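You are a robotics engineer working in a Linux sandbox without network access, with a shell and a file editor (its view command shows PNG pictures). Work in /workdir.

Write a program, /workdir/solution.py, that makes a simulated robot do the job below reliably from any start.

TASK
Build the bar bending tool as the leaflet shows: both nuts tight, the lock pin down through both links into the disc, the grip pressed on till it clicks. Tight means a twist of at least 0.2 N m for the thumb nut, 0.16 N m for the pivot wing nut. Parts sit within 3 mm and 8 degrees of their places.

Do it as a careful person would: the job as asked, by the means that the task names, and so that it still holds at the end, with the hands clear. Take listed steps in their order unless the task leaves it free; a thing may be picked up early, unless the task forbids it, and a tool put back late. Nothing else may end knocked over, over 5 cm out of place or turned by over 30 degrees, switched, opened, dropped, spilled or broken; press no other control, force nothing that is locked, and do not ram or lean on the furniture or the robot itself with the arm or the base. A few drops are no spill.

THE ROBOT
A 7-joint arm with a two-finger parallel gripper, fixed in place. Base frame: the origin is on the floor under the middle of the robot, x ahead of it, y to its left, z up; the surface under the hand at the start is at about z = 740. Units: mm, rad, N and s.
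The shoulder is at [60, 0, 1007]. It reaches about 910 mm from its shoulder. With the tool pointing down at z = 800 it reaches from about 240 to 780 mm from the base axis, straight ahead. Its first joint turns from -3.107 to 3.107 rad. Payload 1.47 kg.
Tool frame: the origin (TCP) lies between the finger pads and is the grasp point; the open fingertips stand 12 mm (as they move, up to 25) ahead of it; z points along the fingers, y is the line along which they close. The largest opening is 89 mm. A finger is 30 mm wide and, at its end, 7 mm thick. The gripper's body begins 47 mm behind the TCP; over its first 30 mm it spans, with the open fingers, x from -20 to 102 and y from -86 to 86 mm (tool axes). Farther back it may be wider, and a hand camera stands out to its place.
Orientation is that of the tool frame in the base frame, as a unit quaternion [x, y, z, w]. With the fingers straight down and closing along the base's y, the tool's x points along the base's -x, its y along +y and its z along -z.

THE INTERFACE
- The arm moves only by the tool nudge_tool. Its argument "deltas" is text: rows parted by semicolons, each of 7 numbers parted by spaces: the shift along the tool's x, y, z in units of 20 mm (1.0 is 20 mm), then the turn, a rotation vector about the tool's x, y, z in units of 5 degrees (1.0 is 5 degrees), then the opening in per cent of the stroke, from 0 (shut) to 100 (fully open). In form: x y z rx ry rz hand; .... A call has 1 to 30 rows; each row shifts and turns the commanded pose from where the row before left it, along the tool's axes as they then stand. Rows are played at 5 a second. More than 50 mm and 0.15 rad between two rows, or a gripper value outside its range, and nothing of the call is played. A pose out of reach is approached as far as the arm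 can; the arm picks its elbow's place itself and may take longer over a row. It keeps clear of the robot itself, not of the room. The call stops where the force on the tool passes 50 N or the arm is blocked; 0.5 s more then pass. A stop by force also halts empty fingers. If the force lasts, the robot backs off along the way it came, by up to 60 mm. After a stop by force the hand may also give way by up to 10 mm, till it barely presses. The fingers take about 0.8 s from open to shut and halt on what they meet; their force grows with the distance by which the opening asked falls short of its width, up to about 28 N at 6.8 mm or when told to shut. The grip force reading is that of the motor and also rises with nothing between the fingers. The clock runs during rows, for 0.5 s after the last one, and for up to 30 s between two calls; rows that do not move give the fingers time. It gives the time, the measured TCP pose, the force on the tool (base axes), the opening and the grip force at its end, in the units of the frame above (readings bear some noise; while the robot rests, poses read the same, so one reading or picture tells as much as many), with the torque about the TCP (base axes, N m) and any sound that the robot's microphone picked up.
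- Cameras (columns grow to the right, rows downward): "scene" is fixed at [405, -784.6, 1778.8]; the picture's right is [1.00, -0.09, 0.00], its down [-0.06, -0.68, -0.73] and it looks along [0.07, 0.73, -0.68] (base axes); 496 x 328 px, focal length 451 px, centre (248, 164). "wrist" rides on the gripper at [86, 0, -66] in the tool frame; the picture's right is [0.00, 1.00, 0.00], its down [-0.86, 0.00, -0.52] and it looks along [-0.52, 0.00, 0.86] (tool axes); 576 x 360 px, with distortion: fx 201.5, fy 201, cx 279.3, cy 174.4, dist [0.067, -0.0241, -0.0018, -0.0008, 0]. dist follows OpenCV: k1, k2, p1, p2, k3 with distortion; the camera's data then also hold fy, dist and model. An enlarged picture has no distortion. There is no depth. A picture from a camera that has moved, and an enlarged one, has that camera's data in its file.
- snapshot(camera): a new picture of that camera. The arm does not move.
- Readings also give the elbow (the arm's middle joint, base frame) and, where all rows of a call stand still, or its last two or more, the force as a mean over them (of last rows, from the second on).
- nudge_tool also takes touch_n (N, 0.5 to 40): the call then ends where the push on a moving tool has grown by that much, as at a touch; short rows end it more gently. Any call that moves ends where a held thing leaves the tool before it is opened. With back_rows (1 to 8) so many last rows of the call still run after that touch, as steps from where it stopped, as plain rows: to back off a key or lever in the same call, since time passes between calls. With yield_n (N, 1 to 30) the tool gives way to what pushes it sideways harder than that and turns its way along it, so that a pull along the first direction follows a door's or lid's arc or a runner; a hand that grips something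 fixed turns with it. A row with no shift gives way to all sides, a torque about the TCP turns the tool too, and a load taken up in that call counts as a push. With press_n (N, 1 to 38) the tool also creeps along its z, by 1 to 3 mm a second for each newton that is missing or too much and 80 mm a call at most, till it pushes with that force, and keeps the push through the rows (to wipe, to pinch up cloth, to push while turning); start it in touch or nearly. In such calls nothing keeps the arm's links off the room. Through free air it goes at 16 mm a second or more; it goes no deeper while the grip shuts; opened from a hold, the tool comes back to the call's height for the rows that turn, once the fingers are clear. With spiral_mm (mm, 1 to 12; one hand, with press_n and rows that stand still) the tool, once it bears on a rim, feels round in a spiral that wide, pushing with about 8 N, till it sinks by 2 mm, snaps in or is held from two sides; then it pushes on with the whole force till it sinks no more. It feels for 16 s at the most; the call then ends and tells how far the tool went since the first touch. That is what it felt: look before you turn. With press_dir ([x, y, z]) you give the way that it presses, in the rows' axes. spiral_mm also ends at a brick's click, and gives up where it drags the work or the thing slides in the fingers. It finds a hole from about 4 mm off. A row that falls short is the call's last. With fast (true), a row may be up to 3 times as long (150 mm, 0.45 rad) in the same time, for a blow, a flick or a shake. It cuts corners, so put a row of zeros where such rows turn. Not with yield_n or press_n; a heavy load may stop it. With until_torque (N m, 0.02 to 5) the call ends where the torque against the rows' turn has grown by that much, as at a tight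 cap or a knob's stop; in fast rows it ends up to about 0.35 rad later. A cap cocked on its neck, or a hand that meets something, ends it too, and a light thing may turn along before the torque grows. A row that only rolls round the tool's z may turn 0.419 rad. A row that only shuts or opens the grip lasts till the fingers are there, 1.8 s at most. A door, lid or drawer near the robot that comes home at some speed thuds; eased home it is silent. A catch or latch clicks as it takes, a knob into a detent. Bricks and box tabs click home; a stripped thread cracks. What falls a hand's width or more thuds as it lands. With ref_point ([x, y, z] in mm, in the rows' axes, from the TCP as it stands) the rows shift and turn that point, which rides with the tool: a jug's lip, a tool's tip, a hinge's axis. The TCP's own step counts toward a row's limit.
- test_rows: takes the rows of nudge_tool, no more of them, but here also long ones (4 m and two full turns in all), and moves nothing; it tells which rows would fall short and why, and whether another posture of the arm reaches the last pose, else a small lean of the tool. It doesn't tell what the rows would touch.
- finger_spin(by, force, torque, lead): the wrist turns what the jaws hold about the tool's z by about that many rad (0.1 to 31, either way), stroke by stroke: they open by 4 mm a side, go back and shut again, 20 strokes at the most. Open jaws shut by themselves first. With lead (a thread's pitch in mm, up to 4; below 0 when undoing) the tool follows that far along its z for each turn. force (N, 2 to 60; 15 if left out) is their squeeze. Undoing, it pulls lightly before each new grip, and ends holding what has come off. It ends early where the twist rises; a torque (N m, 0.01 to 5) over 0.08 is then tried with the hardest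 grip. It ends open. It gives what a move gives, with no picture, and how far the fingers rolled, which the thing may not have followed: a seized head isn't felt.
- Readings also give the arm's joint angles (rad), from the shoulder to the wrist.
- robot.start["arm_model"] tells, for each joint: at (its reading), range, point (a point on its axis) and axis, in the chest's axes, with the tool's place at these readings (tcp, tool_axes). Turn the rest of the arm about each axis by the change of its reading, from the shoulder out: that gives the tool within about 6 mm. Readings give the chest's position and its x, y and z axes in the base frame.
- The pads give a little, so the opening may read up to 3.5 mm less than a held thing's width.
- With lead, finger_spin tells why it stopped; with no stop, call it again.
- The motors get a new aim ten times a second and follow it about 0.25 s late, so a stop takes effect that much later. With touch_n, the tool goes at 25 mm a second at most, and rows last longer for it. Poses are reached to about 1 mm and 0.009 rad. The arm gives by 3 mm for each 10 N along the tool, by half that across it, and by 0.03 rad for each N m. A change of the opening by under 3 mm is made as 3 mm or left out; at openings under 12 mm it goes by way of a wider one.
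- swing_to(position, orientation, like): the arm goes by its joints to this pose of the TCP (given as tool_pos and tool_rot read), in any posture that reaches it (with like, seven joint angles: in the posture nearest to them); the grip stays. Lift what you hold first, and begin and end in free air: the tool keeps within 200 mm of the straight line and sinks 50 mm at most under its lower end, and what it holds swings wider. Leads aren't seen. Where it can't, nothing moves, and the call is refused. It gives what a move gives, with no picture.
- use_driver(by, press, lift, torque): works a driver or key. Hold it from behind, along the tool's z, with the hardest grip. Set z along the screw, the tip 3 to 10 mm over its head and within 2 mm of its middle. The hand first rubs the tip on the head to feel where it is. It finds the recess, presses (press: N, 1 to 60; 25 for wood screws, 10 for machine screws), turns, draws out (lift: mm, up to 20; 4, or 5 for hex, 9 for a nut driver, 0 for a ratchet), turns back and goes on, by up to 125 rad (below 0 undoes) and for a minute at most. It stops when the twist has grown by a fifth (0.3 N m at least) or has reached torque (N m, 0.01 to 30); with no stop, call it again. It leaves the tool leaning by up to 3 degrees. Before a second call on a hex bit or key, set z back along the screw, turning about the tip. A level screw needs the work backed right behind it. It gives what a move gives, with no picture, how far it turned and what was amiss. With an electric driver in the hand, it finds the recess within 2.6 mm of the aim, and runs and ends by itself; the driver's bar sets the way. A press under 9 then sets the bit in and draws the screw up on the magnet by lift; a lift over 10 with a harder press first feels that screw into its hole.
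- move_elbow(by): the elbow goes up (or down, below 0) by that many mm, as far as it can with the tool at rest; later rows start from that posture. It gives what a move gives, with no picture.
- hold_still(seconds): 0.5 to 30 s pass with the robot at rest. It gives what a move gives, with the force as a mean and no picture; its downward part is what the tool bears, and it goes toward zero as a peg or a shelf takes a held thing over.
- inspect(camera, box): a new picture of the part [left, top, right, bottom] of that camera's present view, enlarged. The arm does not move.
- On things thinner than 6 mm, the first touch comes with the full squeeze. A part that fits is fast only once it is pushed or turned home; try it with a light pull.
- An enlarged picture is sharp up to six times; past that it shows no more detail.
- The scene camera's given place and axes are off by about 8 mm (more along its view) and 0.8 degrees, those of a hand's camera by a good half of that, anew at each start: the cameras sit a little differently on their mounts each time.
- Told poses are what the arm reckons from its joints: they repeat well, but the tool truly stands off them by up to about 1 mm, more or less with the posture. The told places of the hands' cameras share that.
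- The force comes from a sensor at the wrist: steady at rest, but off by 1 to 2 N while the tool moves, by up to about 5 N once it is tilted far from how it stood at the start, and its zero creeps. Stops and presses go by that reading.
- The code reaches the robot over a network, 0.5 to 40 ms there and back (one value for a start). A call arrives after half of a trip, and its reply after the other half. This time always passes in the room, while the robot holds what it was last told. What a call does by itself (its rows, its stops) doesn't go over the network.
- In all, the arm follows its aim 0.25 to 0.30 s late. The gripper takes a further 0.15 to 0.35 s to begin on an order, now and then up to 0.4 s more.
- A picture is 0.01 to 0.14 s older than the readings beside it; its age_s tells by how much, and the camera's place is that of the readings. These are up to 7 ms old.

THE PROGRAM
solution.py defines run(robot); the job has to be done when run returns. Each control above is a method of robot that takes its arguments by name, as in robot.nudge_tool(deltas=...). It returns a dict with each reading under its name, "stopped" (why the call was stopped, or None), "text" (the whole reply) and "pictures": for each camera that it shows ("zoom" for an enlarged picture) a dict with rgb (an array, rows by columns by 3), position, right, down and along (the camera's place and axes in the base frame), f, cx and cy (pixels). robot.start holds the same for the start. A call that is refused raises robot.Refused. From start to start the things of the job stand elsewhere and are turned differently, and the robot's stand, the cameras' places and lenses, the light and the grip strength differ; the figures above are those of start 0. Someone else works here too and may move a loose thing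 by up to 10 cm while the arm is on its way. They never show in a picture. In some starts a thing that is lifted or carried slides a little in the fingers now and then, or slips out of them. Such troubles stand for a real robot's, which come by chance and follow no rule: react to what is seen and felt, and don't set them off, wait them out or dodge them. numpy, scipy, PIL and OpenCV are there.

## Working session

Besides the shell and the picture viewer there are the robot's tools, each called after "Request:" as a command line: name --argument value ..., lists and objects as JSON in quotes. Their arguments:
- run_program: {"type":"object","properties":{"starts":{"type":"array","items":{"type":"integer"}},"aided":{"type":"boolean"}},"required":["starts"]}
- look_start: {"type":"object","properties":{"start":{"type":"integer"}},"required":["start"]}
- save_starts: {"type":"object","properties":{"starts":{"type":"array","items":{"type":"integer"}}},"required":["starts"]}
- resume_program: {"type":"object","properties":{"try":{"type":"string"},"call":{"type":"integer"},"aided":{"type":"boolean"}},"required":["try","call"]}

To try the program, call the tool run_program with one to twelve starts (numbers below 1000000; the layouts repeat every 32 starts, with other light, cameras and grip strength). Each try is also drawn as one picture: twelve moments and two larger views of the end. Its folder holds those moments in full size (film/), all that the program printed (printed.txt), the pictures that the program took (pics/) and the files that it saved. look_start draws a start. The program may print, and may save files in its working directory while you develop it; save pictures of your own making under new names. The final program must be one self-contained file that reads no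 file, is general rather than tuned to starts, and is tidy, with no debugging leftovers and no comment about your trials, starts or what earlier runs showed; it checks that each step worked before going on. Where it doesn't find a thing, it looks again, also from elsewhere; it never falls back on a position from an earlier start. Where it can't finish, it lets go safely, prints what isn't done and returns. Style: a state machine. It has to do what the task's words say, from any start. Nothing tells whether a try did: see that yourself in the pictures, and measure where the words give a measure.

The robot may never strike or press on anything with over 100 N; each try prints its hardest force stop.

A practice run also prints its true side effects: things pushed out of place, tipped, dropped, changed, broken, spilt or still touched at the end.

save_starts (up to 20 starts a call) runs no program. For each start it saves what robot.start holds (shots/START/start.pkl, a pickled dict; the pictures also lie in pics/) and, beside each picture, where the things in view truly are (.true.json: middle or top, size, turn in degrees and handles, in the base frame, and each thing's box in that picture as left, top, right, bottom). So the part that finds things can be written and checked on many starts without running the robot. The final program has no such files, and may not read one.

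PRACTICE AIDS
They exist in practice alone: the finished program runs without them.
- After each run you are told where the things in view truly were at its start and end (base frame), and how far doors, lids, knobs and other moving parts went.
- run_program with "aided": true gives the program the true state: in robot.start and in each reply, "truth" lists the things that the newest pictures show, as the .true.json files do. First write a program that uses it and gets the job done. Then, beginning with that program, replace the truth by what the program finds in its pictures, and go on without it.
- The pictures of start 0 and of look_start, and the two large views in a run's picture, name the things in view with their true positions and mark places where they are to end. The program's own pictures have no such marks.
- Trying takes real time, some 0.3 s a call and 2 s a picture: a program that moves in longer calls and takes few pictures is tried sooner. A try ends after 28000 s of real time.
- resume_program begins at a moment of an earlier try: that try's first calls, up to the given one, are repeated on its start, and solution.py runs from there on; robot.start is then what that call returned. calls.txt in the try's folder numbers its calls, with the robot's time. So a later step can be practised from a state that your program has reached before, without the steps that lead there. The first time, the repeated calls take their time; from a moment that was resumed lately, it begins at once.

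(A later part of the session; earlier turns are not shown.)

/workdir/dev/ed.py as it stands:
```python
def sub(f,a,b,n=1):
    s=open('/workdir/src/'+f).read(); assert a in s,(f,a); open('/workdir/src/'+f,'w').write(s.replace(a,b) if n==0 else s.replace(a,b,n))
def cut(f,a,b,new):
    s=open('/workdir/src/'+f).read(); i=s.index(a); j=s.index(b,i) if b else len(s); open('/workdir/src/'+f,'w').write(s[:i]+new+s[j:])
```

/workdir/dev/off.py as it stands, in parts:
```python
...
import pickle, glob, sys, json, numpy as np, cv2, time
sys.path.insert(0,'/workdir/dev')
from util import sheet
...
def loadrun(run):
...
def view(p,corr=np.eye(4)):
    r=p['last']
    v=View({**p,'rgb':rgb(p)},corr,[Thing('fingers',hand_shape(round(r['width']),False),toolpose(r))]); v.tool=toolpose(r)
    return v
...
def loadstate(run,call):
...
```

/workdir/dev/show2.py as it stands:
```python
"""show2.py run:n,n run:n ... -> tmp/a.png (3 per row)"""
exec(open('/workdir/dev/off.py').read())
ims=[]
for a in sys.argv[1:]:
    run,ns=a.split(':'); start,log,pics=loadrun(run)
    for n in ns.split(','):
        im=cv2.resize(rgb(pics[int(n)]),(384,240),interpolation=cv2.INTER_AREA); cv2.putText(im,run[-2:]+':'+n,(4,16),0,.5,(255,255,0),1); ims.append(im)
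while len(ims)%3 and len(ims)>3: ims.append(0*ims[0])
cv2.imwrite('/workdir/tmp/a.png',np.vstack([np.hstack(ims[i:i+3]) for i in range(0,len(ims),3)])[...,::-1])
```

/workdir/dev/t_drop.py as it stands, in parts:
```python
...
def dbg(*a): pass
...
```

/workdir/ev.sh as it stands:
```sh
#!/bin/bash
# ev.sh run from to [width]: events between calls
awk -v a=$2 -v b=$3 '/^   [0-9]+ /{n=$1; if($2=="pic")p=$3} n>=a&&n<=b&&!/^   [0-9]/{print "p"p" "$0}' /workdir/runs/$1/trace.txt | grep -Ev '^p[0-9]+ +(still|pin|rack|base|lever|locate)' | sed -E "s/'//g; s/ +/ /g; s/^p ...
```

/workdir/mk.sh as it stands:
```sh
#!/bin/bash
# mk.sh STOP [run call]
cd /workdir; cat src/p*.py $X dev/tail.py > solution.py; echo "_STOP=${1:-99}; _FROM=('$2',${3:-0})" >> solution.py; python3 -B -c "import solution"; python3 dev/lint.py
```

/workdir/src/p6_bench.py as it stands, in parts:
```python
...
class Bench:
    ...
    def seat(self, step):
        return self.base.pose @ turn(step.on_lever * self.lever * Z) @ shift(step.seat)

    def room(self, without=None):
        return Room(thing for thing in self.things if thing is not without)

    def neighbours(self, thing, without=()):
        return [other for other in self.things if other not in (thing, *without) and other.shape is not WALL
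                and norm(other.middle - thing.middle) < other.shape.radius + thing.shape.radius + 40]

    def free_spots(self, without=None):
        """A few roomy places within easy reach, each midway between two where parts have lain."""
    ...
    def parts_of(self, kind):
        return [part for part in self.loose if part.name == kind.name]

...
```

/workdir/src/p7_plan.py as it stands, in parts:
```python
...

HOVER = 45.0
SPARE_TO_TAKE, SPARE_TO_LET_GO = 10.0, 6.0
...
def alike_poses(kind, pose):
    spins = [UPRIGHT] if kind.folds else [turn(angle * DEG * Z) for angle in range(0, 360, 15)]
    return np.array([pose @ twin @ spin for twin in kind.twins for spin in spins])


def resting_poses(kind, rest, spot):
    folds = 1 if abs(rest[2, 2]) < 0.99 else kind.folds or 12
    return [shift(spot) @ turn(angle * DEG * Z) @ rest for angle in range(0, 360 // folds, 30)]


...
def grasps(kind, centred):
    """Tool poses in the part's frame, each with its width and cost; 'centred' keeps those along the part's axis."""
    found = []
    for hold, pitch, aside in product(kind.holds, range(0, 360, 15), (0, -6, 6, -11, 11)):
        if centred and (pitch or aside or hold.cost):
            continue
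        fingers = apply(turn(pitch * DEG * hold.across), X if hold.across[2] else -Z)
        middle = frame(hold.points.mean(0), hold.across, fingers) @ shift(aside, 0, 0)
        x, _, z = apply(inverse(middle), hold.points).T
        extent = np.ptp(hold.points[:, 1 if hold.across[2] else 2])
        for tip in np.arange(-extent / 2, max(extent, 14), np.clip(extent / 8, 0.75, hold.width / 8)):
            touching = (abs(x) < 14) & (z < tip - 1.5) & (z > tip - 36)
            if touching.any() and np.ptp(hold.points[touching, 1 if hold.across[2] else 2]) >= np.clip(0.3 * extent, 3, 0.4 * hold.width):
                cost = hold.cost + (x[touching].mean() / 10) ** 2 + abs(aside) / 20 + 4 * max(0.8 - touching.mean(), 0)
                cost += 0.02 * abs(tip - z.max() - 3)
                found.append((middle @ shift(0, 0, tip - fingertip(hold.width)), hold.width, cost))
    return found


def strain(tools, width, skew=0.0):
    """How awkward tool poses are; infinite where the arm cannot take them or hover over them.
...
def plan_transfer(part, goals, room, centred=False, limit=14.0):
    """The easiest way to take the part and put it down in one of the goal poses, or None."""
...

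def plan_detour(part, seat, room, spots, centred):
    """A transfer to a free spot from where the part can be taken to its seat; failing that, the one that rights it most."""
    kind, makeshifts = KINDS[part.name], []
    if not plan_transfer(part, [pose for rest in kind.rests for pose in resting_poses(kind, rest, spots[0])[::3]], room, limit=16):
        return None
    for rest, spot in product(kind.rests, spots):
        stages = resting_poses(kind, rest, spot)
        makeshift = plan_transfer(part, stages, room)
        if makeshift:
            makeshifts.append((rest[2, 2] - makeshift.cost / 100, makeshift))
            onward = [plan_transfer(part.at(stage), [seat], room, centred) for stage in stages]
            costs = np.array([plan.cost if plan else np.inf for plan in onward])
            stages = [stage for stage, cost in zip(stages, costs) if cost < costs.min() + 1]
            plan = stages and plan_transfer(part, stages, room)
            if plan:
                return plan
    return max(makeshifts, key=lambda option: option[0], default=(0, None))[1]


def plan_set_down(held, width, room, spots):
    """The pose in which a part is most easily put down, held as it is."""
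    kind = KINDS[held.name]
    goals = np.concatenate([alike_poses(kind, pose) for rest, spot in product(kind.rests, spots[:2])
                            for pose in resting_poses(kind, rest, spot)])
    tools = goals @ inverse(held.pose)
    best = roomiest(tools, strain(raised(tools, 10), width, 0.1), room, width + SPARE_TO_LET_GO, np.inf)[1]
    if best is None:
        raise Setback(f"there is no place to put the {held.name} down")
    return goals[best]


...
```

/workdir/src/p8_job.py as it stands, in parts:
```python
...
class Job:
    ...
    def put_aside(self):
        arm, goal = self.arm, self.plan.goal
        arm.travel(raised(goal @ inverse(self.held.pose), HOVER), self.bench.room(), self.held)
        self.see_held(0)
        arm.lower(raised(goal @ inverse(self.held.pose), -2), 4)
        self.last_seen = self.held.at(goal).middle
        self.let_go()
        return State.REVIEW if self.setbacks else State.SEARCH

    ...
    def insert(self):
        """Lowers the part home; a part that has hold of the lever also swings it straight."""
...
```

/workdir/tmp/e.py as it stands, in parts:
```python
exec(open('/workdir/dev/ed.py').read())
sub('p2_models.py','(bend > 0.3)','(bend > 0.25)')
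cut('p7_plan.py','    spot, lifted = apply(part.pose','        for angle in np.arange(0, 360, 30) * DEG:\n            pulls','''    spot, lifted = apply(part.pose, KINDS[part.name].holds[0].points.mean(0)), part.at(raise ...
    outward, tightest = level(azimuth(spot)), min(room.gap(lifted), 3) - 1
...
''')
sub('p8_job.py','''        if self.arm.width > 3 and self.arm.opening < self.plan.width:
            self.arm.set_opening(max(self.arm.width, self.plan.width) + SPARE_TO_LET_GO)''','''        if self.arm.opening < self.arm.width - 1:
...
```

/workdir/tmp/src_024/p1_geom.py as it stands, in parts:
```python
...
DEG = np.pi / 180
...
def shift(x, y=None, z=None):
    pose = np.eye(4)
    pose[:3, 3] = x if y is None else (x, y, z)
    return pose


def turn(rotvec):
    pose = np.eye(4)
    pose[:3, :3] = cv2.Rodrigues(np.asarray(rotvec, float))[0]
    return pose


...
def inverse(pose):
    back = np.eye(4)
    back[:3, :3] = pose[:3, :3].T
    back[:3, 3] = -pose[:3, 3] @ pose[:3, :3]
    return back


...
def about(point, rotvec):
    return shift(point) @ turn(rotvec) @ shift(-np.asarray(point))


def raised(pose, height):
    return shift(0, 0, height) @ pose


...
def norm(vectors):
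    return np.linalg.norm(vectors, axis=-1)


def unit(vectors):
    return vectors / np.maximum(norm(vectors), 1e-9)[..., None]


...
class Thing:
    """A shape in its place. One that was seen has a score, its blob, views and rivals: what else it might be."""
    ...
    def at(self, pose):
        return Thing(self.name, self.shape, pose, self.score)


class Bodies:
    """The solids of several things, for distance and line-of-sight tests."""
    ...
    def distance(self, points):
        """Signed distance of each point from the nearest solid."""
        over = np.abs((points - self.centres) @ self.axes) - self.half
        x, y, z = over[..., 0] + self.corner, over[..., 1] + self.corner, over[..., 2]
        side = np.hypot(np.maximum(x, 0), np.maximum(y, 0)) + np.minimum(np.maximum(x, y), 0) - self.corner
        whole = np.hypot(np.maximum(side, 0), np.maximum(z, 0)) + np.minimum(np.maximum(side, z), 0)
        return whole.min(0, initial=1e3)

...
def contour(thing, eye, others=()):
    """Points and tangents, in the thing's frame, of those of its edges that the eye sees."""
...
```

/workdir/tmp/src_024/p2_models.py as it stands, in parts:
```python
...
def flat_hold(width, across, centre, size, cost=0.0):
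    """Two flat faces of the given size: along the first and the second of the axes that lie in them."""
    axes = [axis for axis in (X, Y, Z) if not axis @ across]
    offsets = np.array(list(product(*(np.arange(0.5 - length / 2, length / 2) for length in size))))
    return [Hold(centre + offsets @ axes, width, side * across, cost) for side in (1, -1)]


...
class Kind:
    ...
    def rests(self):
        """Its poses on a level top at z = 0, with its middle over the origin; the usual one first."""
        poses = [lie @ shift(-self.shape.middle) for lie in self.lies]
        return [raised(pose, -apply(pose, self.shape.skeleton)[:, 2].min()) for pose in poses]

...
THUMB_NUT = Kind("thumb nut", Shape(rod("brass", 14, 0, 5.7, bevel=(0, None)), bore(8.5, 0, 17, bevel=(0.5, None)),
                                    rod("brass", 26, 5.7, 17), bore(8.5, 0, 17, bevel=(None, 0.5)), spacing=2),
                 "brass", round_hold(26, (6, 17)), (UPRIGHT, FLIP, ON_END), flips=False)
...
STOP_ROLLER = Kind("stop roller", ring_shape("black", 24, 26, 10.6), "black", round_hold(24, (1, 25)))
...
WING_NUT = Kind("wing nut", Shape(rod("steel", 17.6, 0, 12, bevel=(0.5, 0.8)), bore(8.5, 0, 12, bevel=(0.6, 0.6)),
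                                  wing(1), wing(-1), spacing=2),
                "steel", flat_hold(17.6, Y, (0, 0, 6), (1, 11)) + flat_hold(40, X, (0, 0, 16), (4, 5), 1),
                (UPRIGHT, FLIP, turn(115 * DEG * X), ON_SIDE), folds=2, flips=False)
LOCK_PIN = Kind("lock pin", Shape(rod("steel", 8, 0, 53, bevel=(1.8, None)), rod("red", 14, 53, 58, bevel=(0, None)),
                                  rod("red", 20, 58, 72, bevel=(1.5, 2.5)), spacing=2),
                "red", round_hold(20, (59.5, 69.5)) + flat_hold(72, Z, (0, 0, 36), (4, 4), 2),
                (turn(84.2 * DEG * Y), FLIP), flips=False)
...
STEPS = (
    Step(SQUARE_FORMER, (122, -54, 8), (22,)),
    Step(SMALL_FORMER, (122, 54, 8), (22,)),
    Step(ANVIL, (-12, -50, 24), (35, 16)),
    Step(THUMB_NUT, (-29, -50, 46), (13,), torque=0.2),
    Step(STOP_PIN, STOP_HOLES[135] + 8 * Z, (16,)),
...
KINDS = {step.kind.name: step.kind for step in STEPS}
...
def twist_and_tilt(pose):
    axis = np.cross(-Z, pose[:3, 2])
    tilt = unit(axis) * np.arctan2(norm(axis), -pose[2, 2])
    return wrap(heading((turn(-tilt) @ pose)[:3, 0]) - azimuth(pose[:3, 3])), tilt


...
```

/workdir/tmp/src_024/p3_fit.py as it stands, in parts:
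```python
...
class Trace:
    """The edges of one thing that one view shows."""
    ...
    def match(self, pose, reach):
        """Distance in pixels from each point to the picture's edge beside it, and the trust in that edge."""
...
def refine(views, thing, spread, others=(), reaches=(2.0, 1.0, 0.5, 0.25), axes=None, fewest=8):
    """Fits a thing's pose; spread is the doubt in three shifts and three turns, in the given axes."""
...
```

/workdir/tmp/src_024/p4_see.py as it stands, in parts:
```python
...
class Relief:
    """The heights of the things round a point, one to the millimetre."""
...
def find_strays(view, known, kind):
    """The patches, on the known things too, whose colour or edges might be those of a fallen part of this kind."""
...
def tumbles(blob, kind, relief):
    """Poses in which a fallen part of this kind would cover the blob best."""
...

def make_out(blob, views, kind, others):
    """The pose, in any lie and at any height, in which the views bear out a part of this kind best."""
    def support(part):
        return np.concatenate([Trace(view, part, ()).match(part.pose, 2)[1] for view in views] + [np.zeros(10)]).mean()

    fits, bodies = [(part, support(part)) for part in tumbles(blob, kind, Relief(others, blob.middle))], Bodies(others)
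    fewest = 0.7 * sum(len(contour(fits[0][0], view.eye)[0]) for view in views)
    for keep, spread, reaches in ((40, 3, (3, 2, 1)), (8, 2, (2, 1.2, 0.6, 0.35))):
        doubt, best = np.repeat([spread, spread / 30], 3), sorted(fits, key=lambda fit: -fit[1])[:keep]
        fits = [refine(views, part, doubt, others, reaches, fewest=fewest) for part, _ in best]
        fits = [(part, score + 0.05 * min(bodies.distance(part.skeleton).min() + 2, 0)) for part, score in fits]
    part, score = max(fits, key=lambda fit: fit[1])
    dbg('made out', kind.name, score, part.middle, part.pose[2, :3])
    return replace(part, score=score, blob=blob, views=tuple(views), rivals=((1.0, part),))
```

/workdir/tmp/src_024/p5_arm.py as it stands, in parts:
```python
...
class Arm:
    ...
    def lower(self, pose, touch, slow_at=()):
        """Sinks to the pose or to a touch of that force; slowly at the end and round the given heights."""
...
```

```bash
cd /workdir && python3 - <<'EOF'
import sys; sys.path.insert(0,'/workdir/dev')
from ed import *
sub('p7_plan.py','np.clip(extent / 8, 0.75, hold.width / 8)):','np.clip(min(extent, hold.width) / 8, 0.75, 2.5)):')
EOF
cat > dev/t_chain.py <<'EOF'
exec(open('/workdir/dev/off.py').read())
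def desc(plan):
    t0,t1=[twist_and_tilt(p@plan.grasp) for p in (plan.part.pose,plan.goal)]
    return 'c%.1f %.0f/%.0f z%.1f'%(plan.cost,norm(t0[1])/DEG,norm(t1[1])/DEG,plan.goal[2,2])
run=sys.argv[1]; job=loadstate(run,100); b=job.bench; rng=np.random.default_rng(int(sys.argv[2]))
b.built=0; seen=set()
for step in STEPS:
    c=b.parts_of(step.kind)
    if c: b.loose.remove(c[0])
    if step.kind not in seen:
        seen.add(step.kind)
        for rest in step.kind.rests[1:]:
            T=time.time()
            part=Thing(step.kind.name,step.kind.shape,shift(b.free_spots()[rng.integers(4)]+rng.normal(0,15,3)*(1,1,0))@turn(rng.uniform(0,6.3)*Z)@rest)
            out=[]
            for _ in range(4):
                plan=plan_transfer(part,[b.seat(step)],b.room(),step.torque>0)
                if plan: out.append('OK '+desc(plan)); break
                plan=plan_detour(part,b.seat(step),b.room(),b.free_spots(),step.torque>0)
                if not plan: out.append('DRAG'); break
                out.append(desc(plan)); part=part.at(plan.goal)
            print(step.kind.name,'%.1f'%rest[2,2],' > '.join(out),'%.0fs'%(time.time()-T),flush=True)
    b.built+=1
EOF
python3 dev/t_chain.py 024_start0 1
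```

```text
square former 0.0 OK c10.8 45/45 z1.0 3s
small former 0.0 OK c9.0 45/45 z-1.0 1s
anvil block 0.0 c8.6 30/60 z-0.0 > OK c9.2 60/30 z1.0 80s
anvil block 0.0 OK c9.0 60/30 z1.0 4s
thumb nut -1.0 c0.4 0/0 z-1.0 > c0.4 0/0 z-1.0 > c0.4 0/0 z-1.0 > c0.4 0/0 z-1.0 4s
thumb nut 0.0 c9.7 60/30 z1.0 > OK c0.3 0/0 z1.0 1s
thumb nut 0.7 OK c4.7 44/0 z1.0 0s
plain stop pin 0.0 OK c10.8 30/60 z1.0 0s
stop roller 0.0 OK c8.5 30/60 z-1.0 1s
large former 0.0 OK c7.5 45/45 z-1.0 4s
shouldered pin 0.0 c9.7 30/60 z-1.0 > OK c0.7 0/0 z-1.0 3s
pressure roller 0.0 OK c8.7 45/45 z-1.0 1s
lever handle 0.0 c10.3 30/60 z1.0 > OK c1.0 0/0 z1.0 24s
lever handle 0.0 OK c10.5 30/60 z1.0 1s
thrust washer 0.0 OK c9.6 30/60 z1.0 12s
wing nut -1.0 c0.1 0/0 z-1.0 > c0.0 0/0 z-1.0 > c0.0 0/0 z-1.0 > c0.0 0/0 z-1.0 32s
wing nut -0.4 DRAG 0s
wing nut 0.0 DRAG 1s
lock pin -1.0 c0.5 0/0 z-1.0 > c0.5 0/0 z-1.0 > c0.5 0/0 z-1.0 > c0.5 0/0 z-1.0 13s
grip 1.0 OK c0.1 0/0 z1.0 1s
grip -1.0 c7.5 60/30 z0.0 > OK c8.3 60/30 z1.0 11s
```

```bash
cd /workdir && cat > /tmp/t1.py <<'EOF'
exec(open('/workdir/dev/off.py').read())
job=loadstate('024_start0',100); b=job.bench
for kind in (THUMB_NUT,WING_NUT,LOCK_PIN):
    sp=b.free_spots()
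    part=Thing(kind.name,kind.shape,shift(sp[1])@kind.rests[1])
    print(kind.name,sp[0],len(grasps(kind,False)))
    for rest in kind.rests:
        st=resting_poses(kind,rest,sp[0])
        p=plan_transfer(part,st,b.room(),limit=30)
        print('  ',rest[2,2],p and (p.cost,p.grasp[:3,2],p.grasp[:3,3]))
        starts, ends = alike_poses(kind, part.pose), np.concatenate([alike_poses(kind, goal) for goal in st])
        n=[(np.isfinite(strain(starts@g,w)).any(),np.isfinite(strain(ends@g,w)).any()) for g,w,c in grasps(kind,False)]
        print('   ',np.sum(n,0),np.all(n,1).sum())
EOF
python3 /tmp/t1.py
```

```text
thumb nut [505.62  11.59 740.  ] 1228
   1.0 None
    [ 56 193] 0
   -1.0 (np.float64(0.37716146023417024), array([-0.,  0.,  1.]), array([ 0.  ,  0.  , -9.66]))
    [56 56] 56
   6.123233995736766e-17 None
    [ 56 412] 0
   0.7253743710122876 None
    [ 56 435] 0
wing nut [505.62  11.59 740.  ] 6824
   1.0 None
    [ 492 1064] 0
   -1.0 (np.float64(0.010070572450861839), array([-0.,  0.,  1.]), array([  0. ,   0. , -11.5]))
    [492 808] 492
   -0.42261826174069933 None
    [492 244] 12
   6.123233995736766e-17 None
    [492 692] 0
lock pin [505.62  11.59 740.  ] 5300
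   0.10105629718294633 None
    [111 444] 0
   -1.0 (np.float64(0.4837523693250796), array([-0.,  0.,  1.]), array([ 0.  ,  0.  , 42.82]))
    [111 111] 111
```

```bash
cd /workdir && python3 - <<'EOF'
import sys; sys.path.insert(0,'/workdir/dev')
from ed import *
sub('p2_models.py','flat_hold(40, X, (0, 0, 16), (4, 5), 1)','flat_hold(44, X, (0, 0, 17), (4, 5), 1)')
cut('p7_plan.py','def plan_detour','def plan_set_down','''def plan_detour(part, seat, room, spots, centred):
    """A transfer to a free spot from where the part can be taken to its seat; failing that, the one that rights it most."""
    kind = KINDS[part.name]
    if not plan_transfer(part, [pose for rest in kind.rests for pose in resting_poses(kind, rest, spots[0])[::3]], room, limit=16):
        return None
    for rest, spot in product(kind.rests, spots):
        stages = resting_poses(kind, rest, spot)
        if plan_transfer(part, stages, room):
            onward = [plan_transfer(part.at(stage), [seat], room, centred) for stage in stages]
            costs = np.array([plan.cost if plan else np.inf for plan in onward])
            stages = [stage for stage, cost in zip(stages, costs) if cost < costs.min() + 1]
            plan = stages and plan_transfer(part, stages, room)
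            if plan:
                return plan
    for rest, tips in product(sorted(kind.rests, key=lambda rest: -rest[2, 2]), ([0 * X], [X, -X, Y, -Y])):
        plan = plan_transfer(part, [raised(stage @ about(kind.shape.middle, 0.45 * tip), LOOSE_RELEASE) for spot in spots
                                    for stage in resting_poses(kind, rest, spot) for tip in tips], room)
        if plan:
            return plan
    return None


''')
sub('p7_plan.py','HOVER = 45.0','HOVER, LOOSE_RELEASE = 45.0, 7.0')
sub('p8_job.py','''        arm.lower(raised(goal @ inverse(self.held.pose), -2), 4)
''','''        tool = goal @ inverse(self.held.pose)
        arm.lower(raised(tool, -LOOSE_RELEASE - 2), 4, [tool[2, 3]])
''')
EOF
python3 dev/t_chain.py 024_start0 2 & python3 dev/t_chain.py 024_start7 3 > /tmp/o2; wait; cat /tmp/o2
```

```text
square former 0.0 OK c9.0 60/30 z1.0 1s
small former 0.0 OK c8.9 45/45 z1.0 1s
anvil block 0.0 c8.7 30/60 z0.0 > OK c9.4 60/30 z1.0 83s
anvil block 0.0 OK c9.4 60/30 z1.0 3s
thumb nut -1.0 c8.5 60/30 z0.0 > c7.2 30/60 z1.0 > OK c0.3 0/0 z1.0 3s
thumb nut 0.0 c8.4 30/60 z1.0 > OK c0.3 0/0 z1.0 1s
thumb nut 0.7 OK c4.0 43/0 z1.0 0s
plain stop pin 0.0 OK c10.7 30/60 z1.0 0s
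stop roller 0.0 OK c8.6 30/60 z-1.0 1s
large former 0.0 OK c8.1 45/45 z-1.0 2s
shouldered pin 0.0 c9.8 30/60 z-1.0 > OK c0.7 0/0 z-1.0 3s
pressure roller 0.0 OK c8.7 45/45 z-1.0 3s
lever handle 0.0 c7.5 15/49 z0.9 > OK c4.0 26/0 z1.0 47s
lever handle 0.0 OK c10.8 30/60 z1.0 1s
thrust washer 0.0 OK c9.7 30/60 z-1.0 11s
wing nut -1.0 c10.7 60/30 z0.0 > c7.4 45/45 z1.0 > OK c1.2 0/0 z1.0 12s
wing nut -0.4 c12.6 55/60 z1.0 > OK c1.1 0/0 z1.0 5s
wing nut 0.0 c9.4 45/45 z1.0 > OK c1.1 0/0 z1.0 2s
lock pin -1.0 c9.6 60/36 z0.1 > OK c7.9 54/30 z1.0 5s
grip 1.0 OK c0.1 0/0 z1.0 1s
grip -1.0 c7.5 60/30 z0.0 > OK c8.3 60/30 z1.0 12s
square former 0.0 DRAG 5s
small former 0.0 OK c8.3 30/60 z-1.0 0s
anvil block 0.0 c8.6 30/60 z-0.0 > OK c9.3 45/45 z1.0 85s
anvil block 0.0 OK c9.3 45/45 z1.0 4s
thumb nut -1.0 c8.4 60/30 z0.0 > c11.3 45/45 z1.0 > OK c0.3 0/0 z1.0 2s
thumb nut 0.0 c9.1 30/60 z1.0 > OK c0.3 0/0 z1.0 1s
thumb nut 0.7 OK c4.0 44/0 z1.0 0s
plain stop pin 0.0 OK c10.8 30/60 z1.0 0s
stop roller 0.0 OK c8.6 30/60 z-1.0 1s
large former 0.0 OK c7.5 45/45 z-1.0 2s
shouldered pin 0.0 c9.9 30/60 z-1.0 > OK c0.7 0/0 z-1.0 3s
pressure roller 0.0 OK c8.6 45/45 z-1.0 3s
lever handle 0.0 c10.6 30/60 z1.0 > OK c0.8 0/0 z1.0 25s
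lever handle 0.0 c11.8 60/30 z1.0 > OK c0.9 0/0 z1.0 24s
thrust washer 0.0 OK c9.5 30/60 z1.0 8s
wing nut -1.0 c10.4 60/30 z0.0 > c7.9 60/30 z1.0 > OK c1.0 0/0 z1.0 12s
wing nut -0.4 c12.5 55/60 z1.0 > OK c1.0 0/0 z1.0 5s
wing nut 0.0 c9.2 60/30 z1.0 > OK c1.0 0/0 z1.0 2s
lock pin -1.0 c9.6 60/36 z0.1 > OK c7.9 54/30 z1.0 5s
grip 1.0 OK c0.1 0/0 z1.0 1s
grip -1.0 c7.5 60/30 z0.0 > OK c8.3 60/30 z1.0 12s
```

```bash
cd /workdir && grep -n "pic 11[5-9]$\|pic 12[0-1]$" runs/024_start9/trace.txt; n=$(grep "pic 116$" runs/024_start9/trace.txt | awk '{print $1}'); ./ev.sh 024_start9 $((n-8)) $((n+10)); python3 dev/show2.py 024_start9:117,118,119
```

```text
533:   294 pic 115
537:   296 pic 116
543:   298 pic 117
544:   299 pic 118
547:   301 pic 119
552:   303 pic 120
553:   304 pic 121
p113 !! ALIGN INJECTED drop
RECOVER@289;REVIEW@290;p115 check 0.09 [-1.55 -0.7 14.34] 0.00;SEARCH@294;p118 made out stop roller 0.57 [ 476.56 -188.6 795.75] [-0.09 0.04 0.99];p119 seen [ 476 -188 796] [stop roller/1/26 0.39];p119 made out stop roller 0.33 [ 475.48 -189.69 799.89] [-0.24 -0.02 0.97];p119 second 0.33;p121 made out stop roller 0.42 [ 470.77 -187.33 797.3 ] [-0.32 0.17 0.93];
```

View /workdir/tmp/a.png

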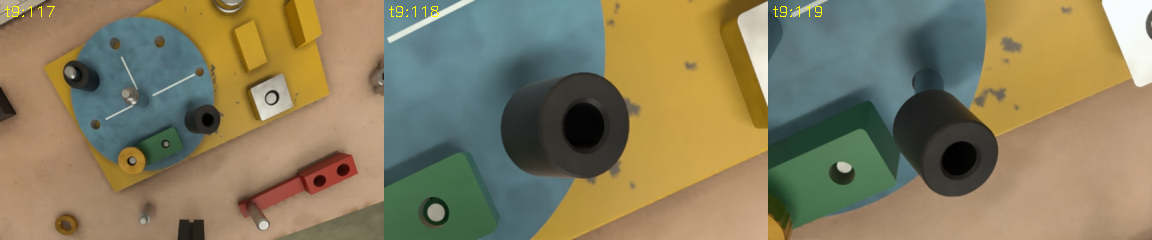

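```bash
cd /workdir && python3 - <<'EOF'
import sys; sys.path.insert(0,'/workdir/dev')
from ed import *
cut('p4_see.py','def make_out',None,'''def make_out(blob, views, kind, others):
    """The pose, in any lie and at any height, in which the views bear out a part of this kind best."""
    def support(part):
        return np.concatenate([Trace(view, part, ()).match(part.pose, 2)[1] for view in views] + [np.zeros(10)]).mean()

    def best_fits(parts):
        parts = sorted(parts, key=support, reverse=True)
        for keep, spread, reaches in ((40, 3, (3, 2, 1)), (8, 2, (2, 1.2, 0.6, 0.35))):
            fits = (refine(views, part, np.repeat([spread, spread / 30], 3), others, reaches, fewest=fewest) for part in parts[:keep])
            parts = [replace(part, score=score + 0.05 * min(bodies.distance(part.skeleton).min() + 2, 0)) for part, score in fits]
            parts.sort(key=lambda part: -part.score)
        return parts

    def jostled(part):
        offset = dice.normal(0, 2, 3) + dice.normal(0, 10) * unit(views[0].eye - part.middle)
        return part.at(shift(offset) @ about(part.middle, dice.normal(0, 5 / kind.shape.radius, 3)) @ part.pose)

    starts, bodies, dice = tumbles(blob, kind, Relief(others, blob.middle)), Bodies(others), np.random.default_rng(0)
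    fewest = 0.7 * sum(len(contour(starts[0], view.eye)[0]) for view in views)
    parts = best_fits(starts)
    for _ in range(3):
        if views[1:] and parts[0].score < 0.6:
            parts = sorted(parts + best_fits([jostled(part) for part in parts[:4] * 75]), key=lambda part: -part.score)
    dbg('made out', kind.name, parts[0].score, parts[0].middle, parts[0].pose[2, :3])
    return replace(parts[0], blob=blob, views=tuple(views), rivals=((1.0, parts[0]),))
''')
EOF
cat > /tmp/t2.py <<'EOF'
exec(open('/workdir/dev/off.py').read())
run='024_start9'; start,log,pics=loadrun(run); job=loadstate(run,294); b=job.bench; corr=job.arm.correction
wide,v1,v2=[view(pics[n],corr) for n in (117,118,119)]
blob=find_strays(wide,b.things,STOP_ROLLER)[0]
t=time.time(); p=make_out(blob,[v1,v2],STOP_ROLLER,b.neighbours(blob.mark)); print(time.time()-t)
plan=plan_transfer(p,[b.seat(job.step)],b.room()); print(plan and (plan.cost,plan.grasp))
EOF
python3 /tmp/t2.py; python3 dev/t_drop.py 4 5 | cut -c1-150
```

```text
made out stop roller 0.82 [ 479.09 -182.84  809.64] [0.35 0.17 0.92]
4.508057117462158
(np.float64(2.2829595653308736), array([[ 1.  ,  0.  , -0.  ,  0.  ],
       [ 0.  ,  1.  ,  0.  ,  0.  ],
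       [ 0.  ,  0.  ,  1.  , -3.91],
       [ 0.  ,  0.  ,  0.  ,  1.  ]]))
4 plain stop pin 2 ['[25 46]br 0.87', '[ 9 16]br 0.23'] ee 0.91 [476.   58.4 774.2] [0. 0. 1.] pen -0.8 7.0s
4 lever handle 1 ['[ 38 133]re 0.72'] ee 0.86 [451.8 -46.5 778.8] [-0. -0.  1.] pen -0.2 7.8s
4 lever link 4 ['[ 31 152]re 0.80', '[21 42]re 0.28', '[19 32]re 0.24', '[ 9 12]re 0.25'] ee 0.61 [566.2 -14.8 750.4] [-0.    0.01  1.  ] pen -1.8 29.
4 stop roller 1 ['[24 27]blst 0.61'] ee 0.89 [527.4  87.9 777.1] [-0.01 -0.    1.  ] pen -0.0 1.3s
4 thumb nut 6 ['[21 32]rebr 0.43', '[22 26]br 0.62', '[20 30]re 0.53', '[10 10]br 0.38'] ee 0.49 [535.3 199.7 777.7] [-1.  0.  0.] pen 0.8 14.8s
4 thrust washer 5 ['[28 35]br 0.73', '[22 31]rebr 0.32', '[20 30]re 0.44', '[ 9 10]br 0.51'] ee 0.77 [428.5 227.6 746.7] [ 0.27 -0.09  0.96] pen 0.7 1
4 lock pin 4 ['[21 43]re 0.25', '[19 30]re 0.32', '[13 23]re 0.61', '[ 9 12]re 0.27'] ee 0.42 [542.8 123.7 771.4] [-0.99 -0.    0.11] pen -0.3 20.6s
5 shouldered pin 3 ['[16 25]br 0.64', '[15 32]blst 0.23', '[ 9 16]br 0.23'] ee 0.93 [632.8 307.1 767.6] [-0. -0.  1.] pen 0.0 12.2s
5 lock pin 1 ['[11 24]re 0.68'] ee 0.77 [695.2 251.4 768. ] [-0.86 -0.02  0.51] pen -0.9 2.9s
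5 lever link 1 ['[ 30 144]re 0.88'] ee 0.76 [545.  231.1 756.3] [ 0.15 -0.08  0.98] pen -0.4 3.7s
5 pressure roller 1 ['[19 42]br 0.54'] ee 0.87 [513.2 370.6 775.4] [0.   0.01 1.  ] pen -0.5 6.4s
5 large former 4 ['[56 58]blst 0.61', '[17 24]blst 0.22', '[10 13]blst 0.33', '[8 9]br 0.17'] ee 0.83 [605.4 284.8 775.4] [-0.01 -0.02  1.  ] pen -1.0
5 lever handle 1 ['[ 33 134]re 0.69'] ee 0.84 [420.3 307.8 771.1] [0. 0. 1.] pen 10.8 4.3s
5 wing nut 4 ['[16 31]blst 0.51', '[17 23]blst 0.31', '[10 13]blst 0.31', '[8 9]br 0.35'] ee 0.81 [574.7 360.8 776. ] [ 0.02 -0.01  1.  ] pen 0.7 34.6
```

```bash
cd /workdir && python3 - <<'EOF'
import sys; sys.path.insert(0,'/workdir/dev')
from ed import *
cut('p4_see.py','    parts = best_fits(starts)\n',None,'''    parts = best_fits(starts)
    best = parts[0]
    for _ in range(3):
        if views[1:] and best.score < 0.58:
            parts = sorted(parts + best_fits([jostled(part) for part in parts[:4] * 75]), key=lambda part: -part.score)
            best = parts[0] if parts[0].score > 0.58 else best
    dbg('made out', kind.name, best.score, best.middle, best.pose[2, :3])
    return replace(best, blob=blob, views=tuple(views), rivals=((1.0, best),))
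''')
EOF
rm -f STOP; ./mk.sh; tail -3 solution.py; grep -c INJECTED solution.py
```

```text
        _pk.dump((_rec.start,_rec.log),open('log.pkl','wb')); _pk.dump(_rec.states,open('states.pkl','wb'))
        dbg('real',_time.time()-t,'cpu',_time.process_time()-c,'pics',_rec.n)
_STOP=99; _FROM=('',0)
0
```

Request:
run_program --starts '[1,2,6,8,14,15]' --aided true

```text
start 1: the program ran to its end; ended at 1004 s after 593 calls; force stops 0; side effects: none; picture: runs/025_start1/film.png
truly, at the start (base frame, mm): bender base middle [538.0, 220.0, 783.0], turned -42.0 degrees; anvil block middle [193.0, 431.0, 751.0], turned -70.0 degrees; plain stop pin middle [283.0, 544.0, 771.0], turned -45.0 degrees; plain stop pin middle [311.0, 516.0, 771.0], turned -45.0 degrees; stop roller middle [395.0, 324.0, 753.0], turned 157.0 degrees; stop roller middle [147.0, 309.0, 753.0], turned 142.0 degrees; lever link middle [837.0, 26.0, 744.0], turned 99.0 degrees; lever link middle [612.0, -93.0, 744.0], turned -60.0 degrees; large former middle [426.0, 97.0, 752.0], turned -78.0 degrees; shouldered pin middle [478.0, 393.0, 760.0], turned -42.0 degrees; shouldered pin middle [297.0, 368.0, 760.0], turned -89.0 degrees; shouldered pin middle [494.0, 605.0, 760.0], turned -10.0 degrees; pressure roller middle [435.0, 599.0, 752.0], turned -15.0 degrees; lever handle middle [732.0, -60.0, 771.0], turned -44.0 degrees; thrust washer middle [344.0, 406.0, 744.0], turned -43.0 degrees; lock pin middle [218.0, 573.0, 747.0], turned -69.0 degrees
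truly, at the end (base frame, mm): bender base middle [538.0, 220.0, 783.0], turned -42.0 degrees; anvil block middle [457.0, 226.0, 775.0], turned 138.0 degrees; plain stop pin middle [502.0, 196.0, 775.0], turned -76.0 degrees; plain stop pin middle [496.0, 313.0, 775.0], turned -72.0 degrees; stop roller middle [502.0, 196.0, 777.0], turned 82.0 degrees; stop roller middle [496.0, 313.0, 777.0], turned 101.0 degrees; lever link middle [545.0, 213.0, 800.0], turned -42.0 degrees; lever link middle [545.0, 213.0, 768.0], turned -42.0 degrees; large former middle [499.0, 254.0, 784.0], turned -61.0 degrees; shouldered pin middle [571.0, 191.0, 784.0], turned 12.0 degrees; shouldered pin middle [592.0, 172.0, 784.0], turned 128.0 degrees; lever handle middle [612.0, 154.0, 803.0], turned -43.0 degrees; thrust washer middle [499.0, 255.0, 808.0], turned -145.0 degrees; lock pin middle [548.0, 210.0, 787.0], turned -151.0 degrees; small former middle [626.0, 213.0, 760.0], turned 101.0 degrees; square former middle [554.0, 133.0, 760.0], turned -42.0 degrees
The bending tool is built.

start 2: the program ran to its end; ended at 938 s after 529 calls; force stops 0; side effects: none; picture: runs/025_start2/film.png
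truly, at the start (base frame, mm): bender base middle [420.0, 284.0, 783.0], turned -43.0 degrees; anvil block middle [37.0, 523.0, 751.0], turned -39.0 degrees; plain stop pin middle [133.0, 575.0, 771.0], turned -51.0 degrees; plain stop pin middle [159.0, 544.0, 771.0], turned -51.0 degrees; stop roller middle [161.0, 440.0, 753.0], turned -94.0 degrees; stop roller middle [235.0, 739.0, 753.0], turned -161.0 degrees; lever link middle [793.0, 146.0, 744.0], turned 80.0 degrees; lever link middle [549.0, 14.0, 744.0], turned -94.0 degrees; large former middle [95.0, 410.0, 752.0], turned -160.0 degrees; shouldered pin middle [41.0, 436.0, 760.0], turned 153.0 degrees; shouldered pin middle [208.0, 403.0, 760.0], turned -87.0 degrees; shouldered pin middle [389.0, 484.0, 760.0], turned 16.0 degrees; pressure roller middle [242.0, 660.0, 752.0], turned -8.0 degrees; lever handle middle [704.0, 234.0, 771.0], turned -159.0 degrees; thrust washer middle [211.0, 343.0, 744.0], turned 59.0 degrees; lock pin middle [227.0, 561.0, 747.0], turned -127.0 degrees
truly, at the end (base frame, mm): bender base middle [420.0, 284.0, 783.0], turned -43.0 degrees; anvil block middle [339.0, 291.0, 775.0], turned 137.0 degrees; plain stop pin middle [379.0, 378.0, 775.0], turned -103.0 degrees; plain stop pin middle [384.0, 261.0, 775.0], turned -88.0 degrees; stop roller middle [379.0, 377.0, 777.0], turned -121.0 degrees; stop roller middle [385.0, 261.0, 777.0], turned 111.0 degrees; lever link middle [427.0, 277.0, 800.0], turned -43.0 degrees; lever link middle [427.0, 277.0, 768.0], turned -43.0 degrees; large former middle [382.0, 319.0, 784.0], turned 172.0 degrees; shouldered pin middle [452.0, 253.0, 784.0], turned -128.0 degrees; shouldered pin middle [472.0, 235.0, 784.0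], turned -146.0 degrees; pressure roller middle [415.0, 289.0, 784.0], turned -95.0 degrees; lever handle middle [492.0, 216.0, 803.0], turned -43.0 degrees; thrust washer middle [382.0, 319.0, 808.0], turned -48.0 degrees; lock pin middle [430.0, 274.0, 787.0], turned 163.0 degrees; small former middle [508.0, 276.0, 760.0], turned -75.0 degrees
The bending tool is built.

start 6: the program ran to its end; ended at 344 s after 224 calls; force stops 0; side effects: none; picture: runs/025_start6/film.png
truly, at the start (base frame, mm): bender base middle [631.0, 202.0, 783.0], turned -49.0 degrees; anvil block middle [353.0, 258.0, 751.0], turned -64.0 degrees; plain stop pin middle [354.0, 544.0, 771.0], turned -45.0 degrees; plain stop pin middle [382.0, 516.0, 771.0], turned -45.0 degrees; stop roller middle [417.0, 290.0, 753.0], turned 88.0 degrees; stop roller middle [317.0, 338.0, 753.0], turned 119.0 degrees; lever link middle [791.0, -48.0, 744.0], turned 132.0 degrees; lever link middle [900.0, 135.0, 744.0], turned 89.0 degrees; large former middle [382.0, 173.0, 752.0], turned 61.0 degrees; shouldered pin middle [422.0, 608.0, 760.0], turned -159.0 degrees; shouldered pin middle [303.0, 388.0, 760.0], turned -114.0 degrees; shouldered pin middle [225.0, 462.0, 760.0], turned 63.0 degrees; pressure roller middle [467.0, 645.0, 752.0], turned -78.0 degrees; lever handle middle [629.0, -32.0, 771.0], turned -173.0 degrees; thrust washer middle [478.0, 542.0, 744.0], turned -62.0 degrees; lock pin middle [438.0, 107.0, 747.0], turned -13.0 degrees
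truly, at the end (base frame, mm): bender base middle [631.0, 202.0, 783.0], turned -49.0 degrees; anvil block middle [552.0, 217.0, 775.0], turned 132.0 degrees; plain stop pin middle [354.0, 544.0, 771.0], turned -45.0 degrees; plain stop pin middle [382.0, 516.0, 771.0], turned -45.0 degrees; stop roller middle [417.0, 290.0, 753.0], turned 88.0 degrees; stop roller middle [317.0, 338.0, 753.0], turned 119.0 degrees; lever link middle [791.0, -48.0, 744.0], turned 132.0 degrees; lever link middle [900.0, 135.0, 744.0], turned 89.0 degrees; large former middle [382.0, 173.0, 752.0], turned 61.0 degrees; shouldered pin middle [422.0, 608.0, 760.0], turned -159.0 degrees; shouldered pin middle [303.0, 388.0, 760.0], turned -114.0 degrees; shouldered pin middle [225.0, 462.0, 760.0], turned 63.0 degrees; pressure roller middle [467.0, 645.0, 752.0], turned -78.0 degrees; lever handle middle [629.0, -32.0, 771.0], turned -173.0 degrees; thrust washer middle [478.0, 542.0, 744.0], turned -62.0 degrees; lock pin middle [438.0, 107.0, 747.0], turned -13.0 degrees
Not done: plain stop pin, plain stop pin, stop roller, stop roller, lever link, large former, shouldered pin, shouldered pin, shouldered pin, pressure roller, lever handle, lever link, thrust washer, wing nut, lock pin, grip.

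start 8: the program ran to its end; ended at 1010 s after 555 calls; force stops 0; side effects: none; picture: runs/025_start8/film.png
truly, at the start (base frame, mm): bender base middle [519.0, 154.0, 783.0], turned -128.0 degrees; anvil block middle [214.0, 438.0, 751.0], turned 111.0 degrees; plain stop pin middle [283.0, 544.0, 771.0], turned -45.0 degrees; plain stop pin middle [311.0, 516.0, 771.0], turned -45.0 degrees; stop roller middle [339.0, 273.0, 753.0], turned 146.0 degrees; stop roller middle [219.0, 555.0, 753.0], turned 38.0 degrees; lever link middle [693.0, -156.0, 744.0], turned -73.0 degrees; lever link middle [690.0, 57.0, 744.0], turned 47.0 degrees; large former middle [235.0, 340.0, 752.0], turned 52.0 degrees; shouldered pin middle [180.0, 285.0, 760.0], turned 25.0 degrees; shouldered pin middle [394.0, 316.0, 760.0], turned 104.0 degrees; shouldered pin middle [123.0, 453.0, 760.0], turned 163.0 degrees; pressure roller middle [329.0, 146.0, 752.0], turned -117.0 degrees; lever handle middle [859.0, 15.0, 771.0], turned 138.0 degrees; thrust washer middle [150.0, 332.0, 744.0], turned 143.0 degrees; lock pin middle [332.0, 360.0, 747.0], turned 66.0 degrees
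truly, at the end (base frame, mm): bender base middle [519.0, 154.0, 783.0], turned -128.0 degrees; anvil block middle [520.0, 236.0, 775.0], turned 52.0 degrees; stop roller middle [610.0, 202.0, 777.0], turned 124.0 degrees; stop roller middle [493.0, 189.0, 777.0], turned 28.0 degrees; lever link middle [513.0, 147.0, 768.0], turned -129.0 degrees; lever link middle [513.0, 147.0, 800.0], turned -129.0 degrees; large former middle [551.0, 195.0, 784.0], turned -32.0 degrees; shouldered pin middle [475.0, 99.0, 784.0], turned 17.0 degrees; shouldered pin middle [492.0, 121.0, 784.0], turned 109.0 degrees; lever handle middle [458.0, 78.0, 803.0], turned -128.0 degrees; thrust washer middle [552.0, 195.0, 808.0], turned 120.0 degrees; lock pin middle [511.0, 144.0, 787.0], turned 90.0 degrees; small former middle [518.0, 66.0, 760.0], turned -105.0 degrees; square former middle [434.0, 133.0, 760.0], turned 142.0 degrees; thumb nut middle [530.0, 249.0, 794.0], turned 136.0 degrees; pivot wing nut middle [552.0, 195.0, 824.0], turned -121.0 degrees
The bending tool is built.

start 14: the program ran to its end; ended at 341 s after 222 calls; force stops 0; side effects: none; picture: runs/025_start14/film.png
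truly, at the start (base frame, mm): bender base middle [482.0, 201.0, 783.0], turned -47.0 degrees; anvil block middle [152.0, 357.0, 751.0], turned 69.0 degrees; plain stop pin middle [283.0, 544.0, 771.0], turned -45.0 degrees; plain stop pin middle [311.0, 516.0, 771.0], turned -45.0 degrees; stop roller middle [219.0, 434.0, 753.0], turned -18.0 degrees; stop roller middle [461.0, 542.0, 753.0], turned -137.0 degrees; lever link middle [833.0, 157.0, 744.0], turned 7.0 degrees; lever link middle [722.0, 21.0, 744.0], turned 66.0 degrees; large former middle [501.0, 8.0, 752.0], turned -134.0 degrees; shouldered pin middle [274.0, 260.0, 760.0], turned 147.0 degrees; shouldered pin middle [335.0, 176.0, 760.0], turned 120.0 degrees; shouldered pin middle [211.0, 342.0, 760.0], turned 86.0 degrees; pressure roller middle [320.0, 304.0, 752.0], turned 157.0 degrees; lever handle middle [690.0, -164.0, 771.0], turned 102.0 degrees; thrust washer middle [399.0, 582.0, 744.0], turned 47.0 degrees; lock pin middle [135.0, 456.0, 747.0], turned 78.0 degrees
truly, at the end (base frame, mm): bender base middle [482.0, 201.0, 783.0], turned -47.0 degrees; anvil block middle [402.0, 213.0, 775.0], turned -47.0 degrees; plain stop pin middle [283.0, 544.0, 771.0], turned -45.0 degrees; plain stop pin middle [311.0, 516.0, 771.0], turned -45.0 degrees; stop roller middle [219.0, 434.0, 753.0], turned -18.0 degrees; stop roller middle [461.0, 542.0, 753.0], turned -137.0 degrees; lever link middle [833.0, 157.0, 744.0], turned 7.0 degrees; lever link middle [722.0, 21.0, 744.0], turned 66.0 degrees; large former middle [501.0, 8.0, 752.0], turned -134.0 degrees; shouldered pin middle [274.0, 260.0, 760.0], turned 147.0 degrees; shouldered pin middle [335.0, 176.0, 760.0], turned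 120.0 degrees; shouldered pin middle [211.0, 342.0, 760.0], turned 86.0 degrees; pressure roller middle [320.0, 304.0, 752.0], turned 157.0 degrees; thrust washer middle [399.0, 582.0, 744.0], turned 47.0 degrees; lock pin middle [135.0, 456.0, 747.0], turned 78.0 degrees; small former middle [569.0, 187.0, 760.0], turned 97.0 degrees
Not done: plain stop pin, plain stop pin, stop roller, stop roller, lever link, large former, shouldered pin, shouldered pin, shouldered pin, pressure roller, lever handle, lever link, thrust washer, wing nut, lock pin, grip.

start 15: the program ran to its end; ended at 1093 s after 620 calls; force stops 0; side effects: none; picture: runs/025_start15/film.png
truly, at the start (base frame, mm): bender base middle [249.0, -409.0, 783.0], turned -133.0 degrees; anvil block middle [350.0, -231.0, 751.0], turned 161.0 degrees; plain stop pin middle [612.0, -175.0, 771.0], turned -141.0 degrees; plain stop pin middle [581.0, -200.0, 771.0], turned -141.0 degrees; stop roller middle [383.0, -152.0, 753.0], turned 10.0 degrees; stop roller middle [687.0, -327.0, 753.0], turned -116.0 degrees; lever link middle [67.0, -766.0, 744.0], turned 91.0 degrees; lever link middle [147.0, -674.0, 744.0], turned 126.0 degrees; large former middle [459.0, -136.0, 752.0], turned 40.0 degrees; shouldered pin middle [514.0, -66.0, 760.0], turned 124.0 degrees; shouldered pin middle [558.0, -357.0, 760.0], turned -99.0 degrees; shouldered pin middle [359.0, -88.0, 760.0], turned -77.0 degrees; pressure roller middle [623.0, -378.0, 752.0], turned 167.0 degrees; lever handle middle [-27.0, -549.0, 771.0], turned -120.0 degrees; thrust washer middle [222.0, -234.0, 744.0], turned 120.0 degrees; lock pin middle [114.0, -346.0, 747.0], turned 89.0 degrees
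truly, at the end (base frame, mm): bender base middle [249.0, -409.0, 783.0], turned -133.0 degrees; anvil block middle [256.0, -328.0, 775.0], turned 47.0 degrees; plain stop pin middle [227.0, -373.0, 775.0], turned -170.0 degrees; plain stop pin middle [343.0, -368.0, 775.0], turned -164.0 degrees; stop roller middle [342.0, -368.0, 777.0], turned -18.0 degrees; stop roller middle [226.0, -372.0, 777.0], turned 39.0 degrees; lever link middle [242.0, -415.0, 800.0], turned -133.0 degrees; lever link middle [242.0, -415.0, 768.0], turned -133.0 degrees; large former middle [285.0, -370.0, 784.0], turned -4.0 degrees; lever handle middle [180.0, -479.0, 803.0], turned -136.0 degrees; thrust washer middle [285.0, -370.0, 808.0], turned 47.0 degrees; lock pin middle [239.0, -419.0, 787.0], turned 150.0 degrees; small former middle [241.0, -497.0, 760.0], turned -85.0 degrees; square former middle [162.0, -423.0, 760.0], turned 48.0 degrees; thumb nut middle [268.0, -315.0, 794.0], turned -32.0 degrees; pivot wing nut middle [285.0, -370.0, 824.0], turned 56.0 degrees
Not done: grip.
```

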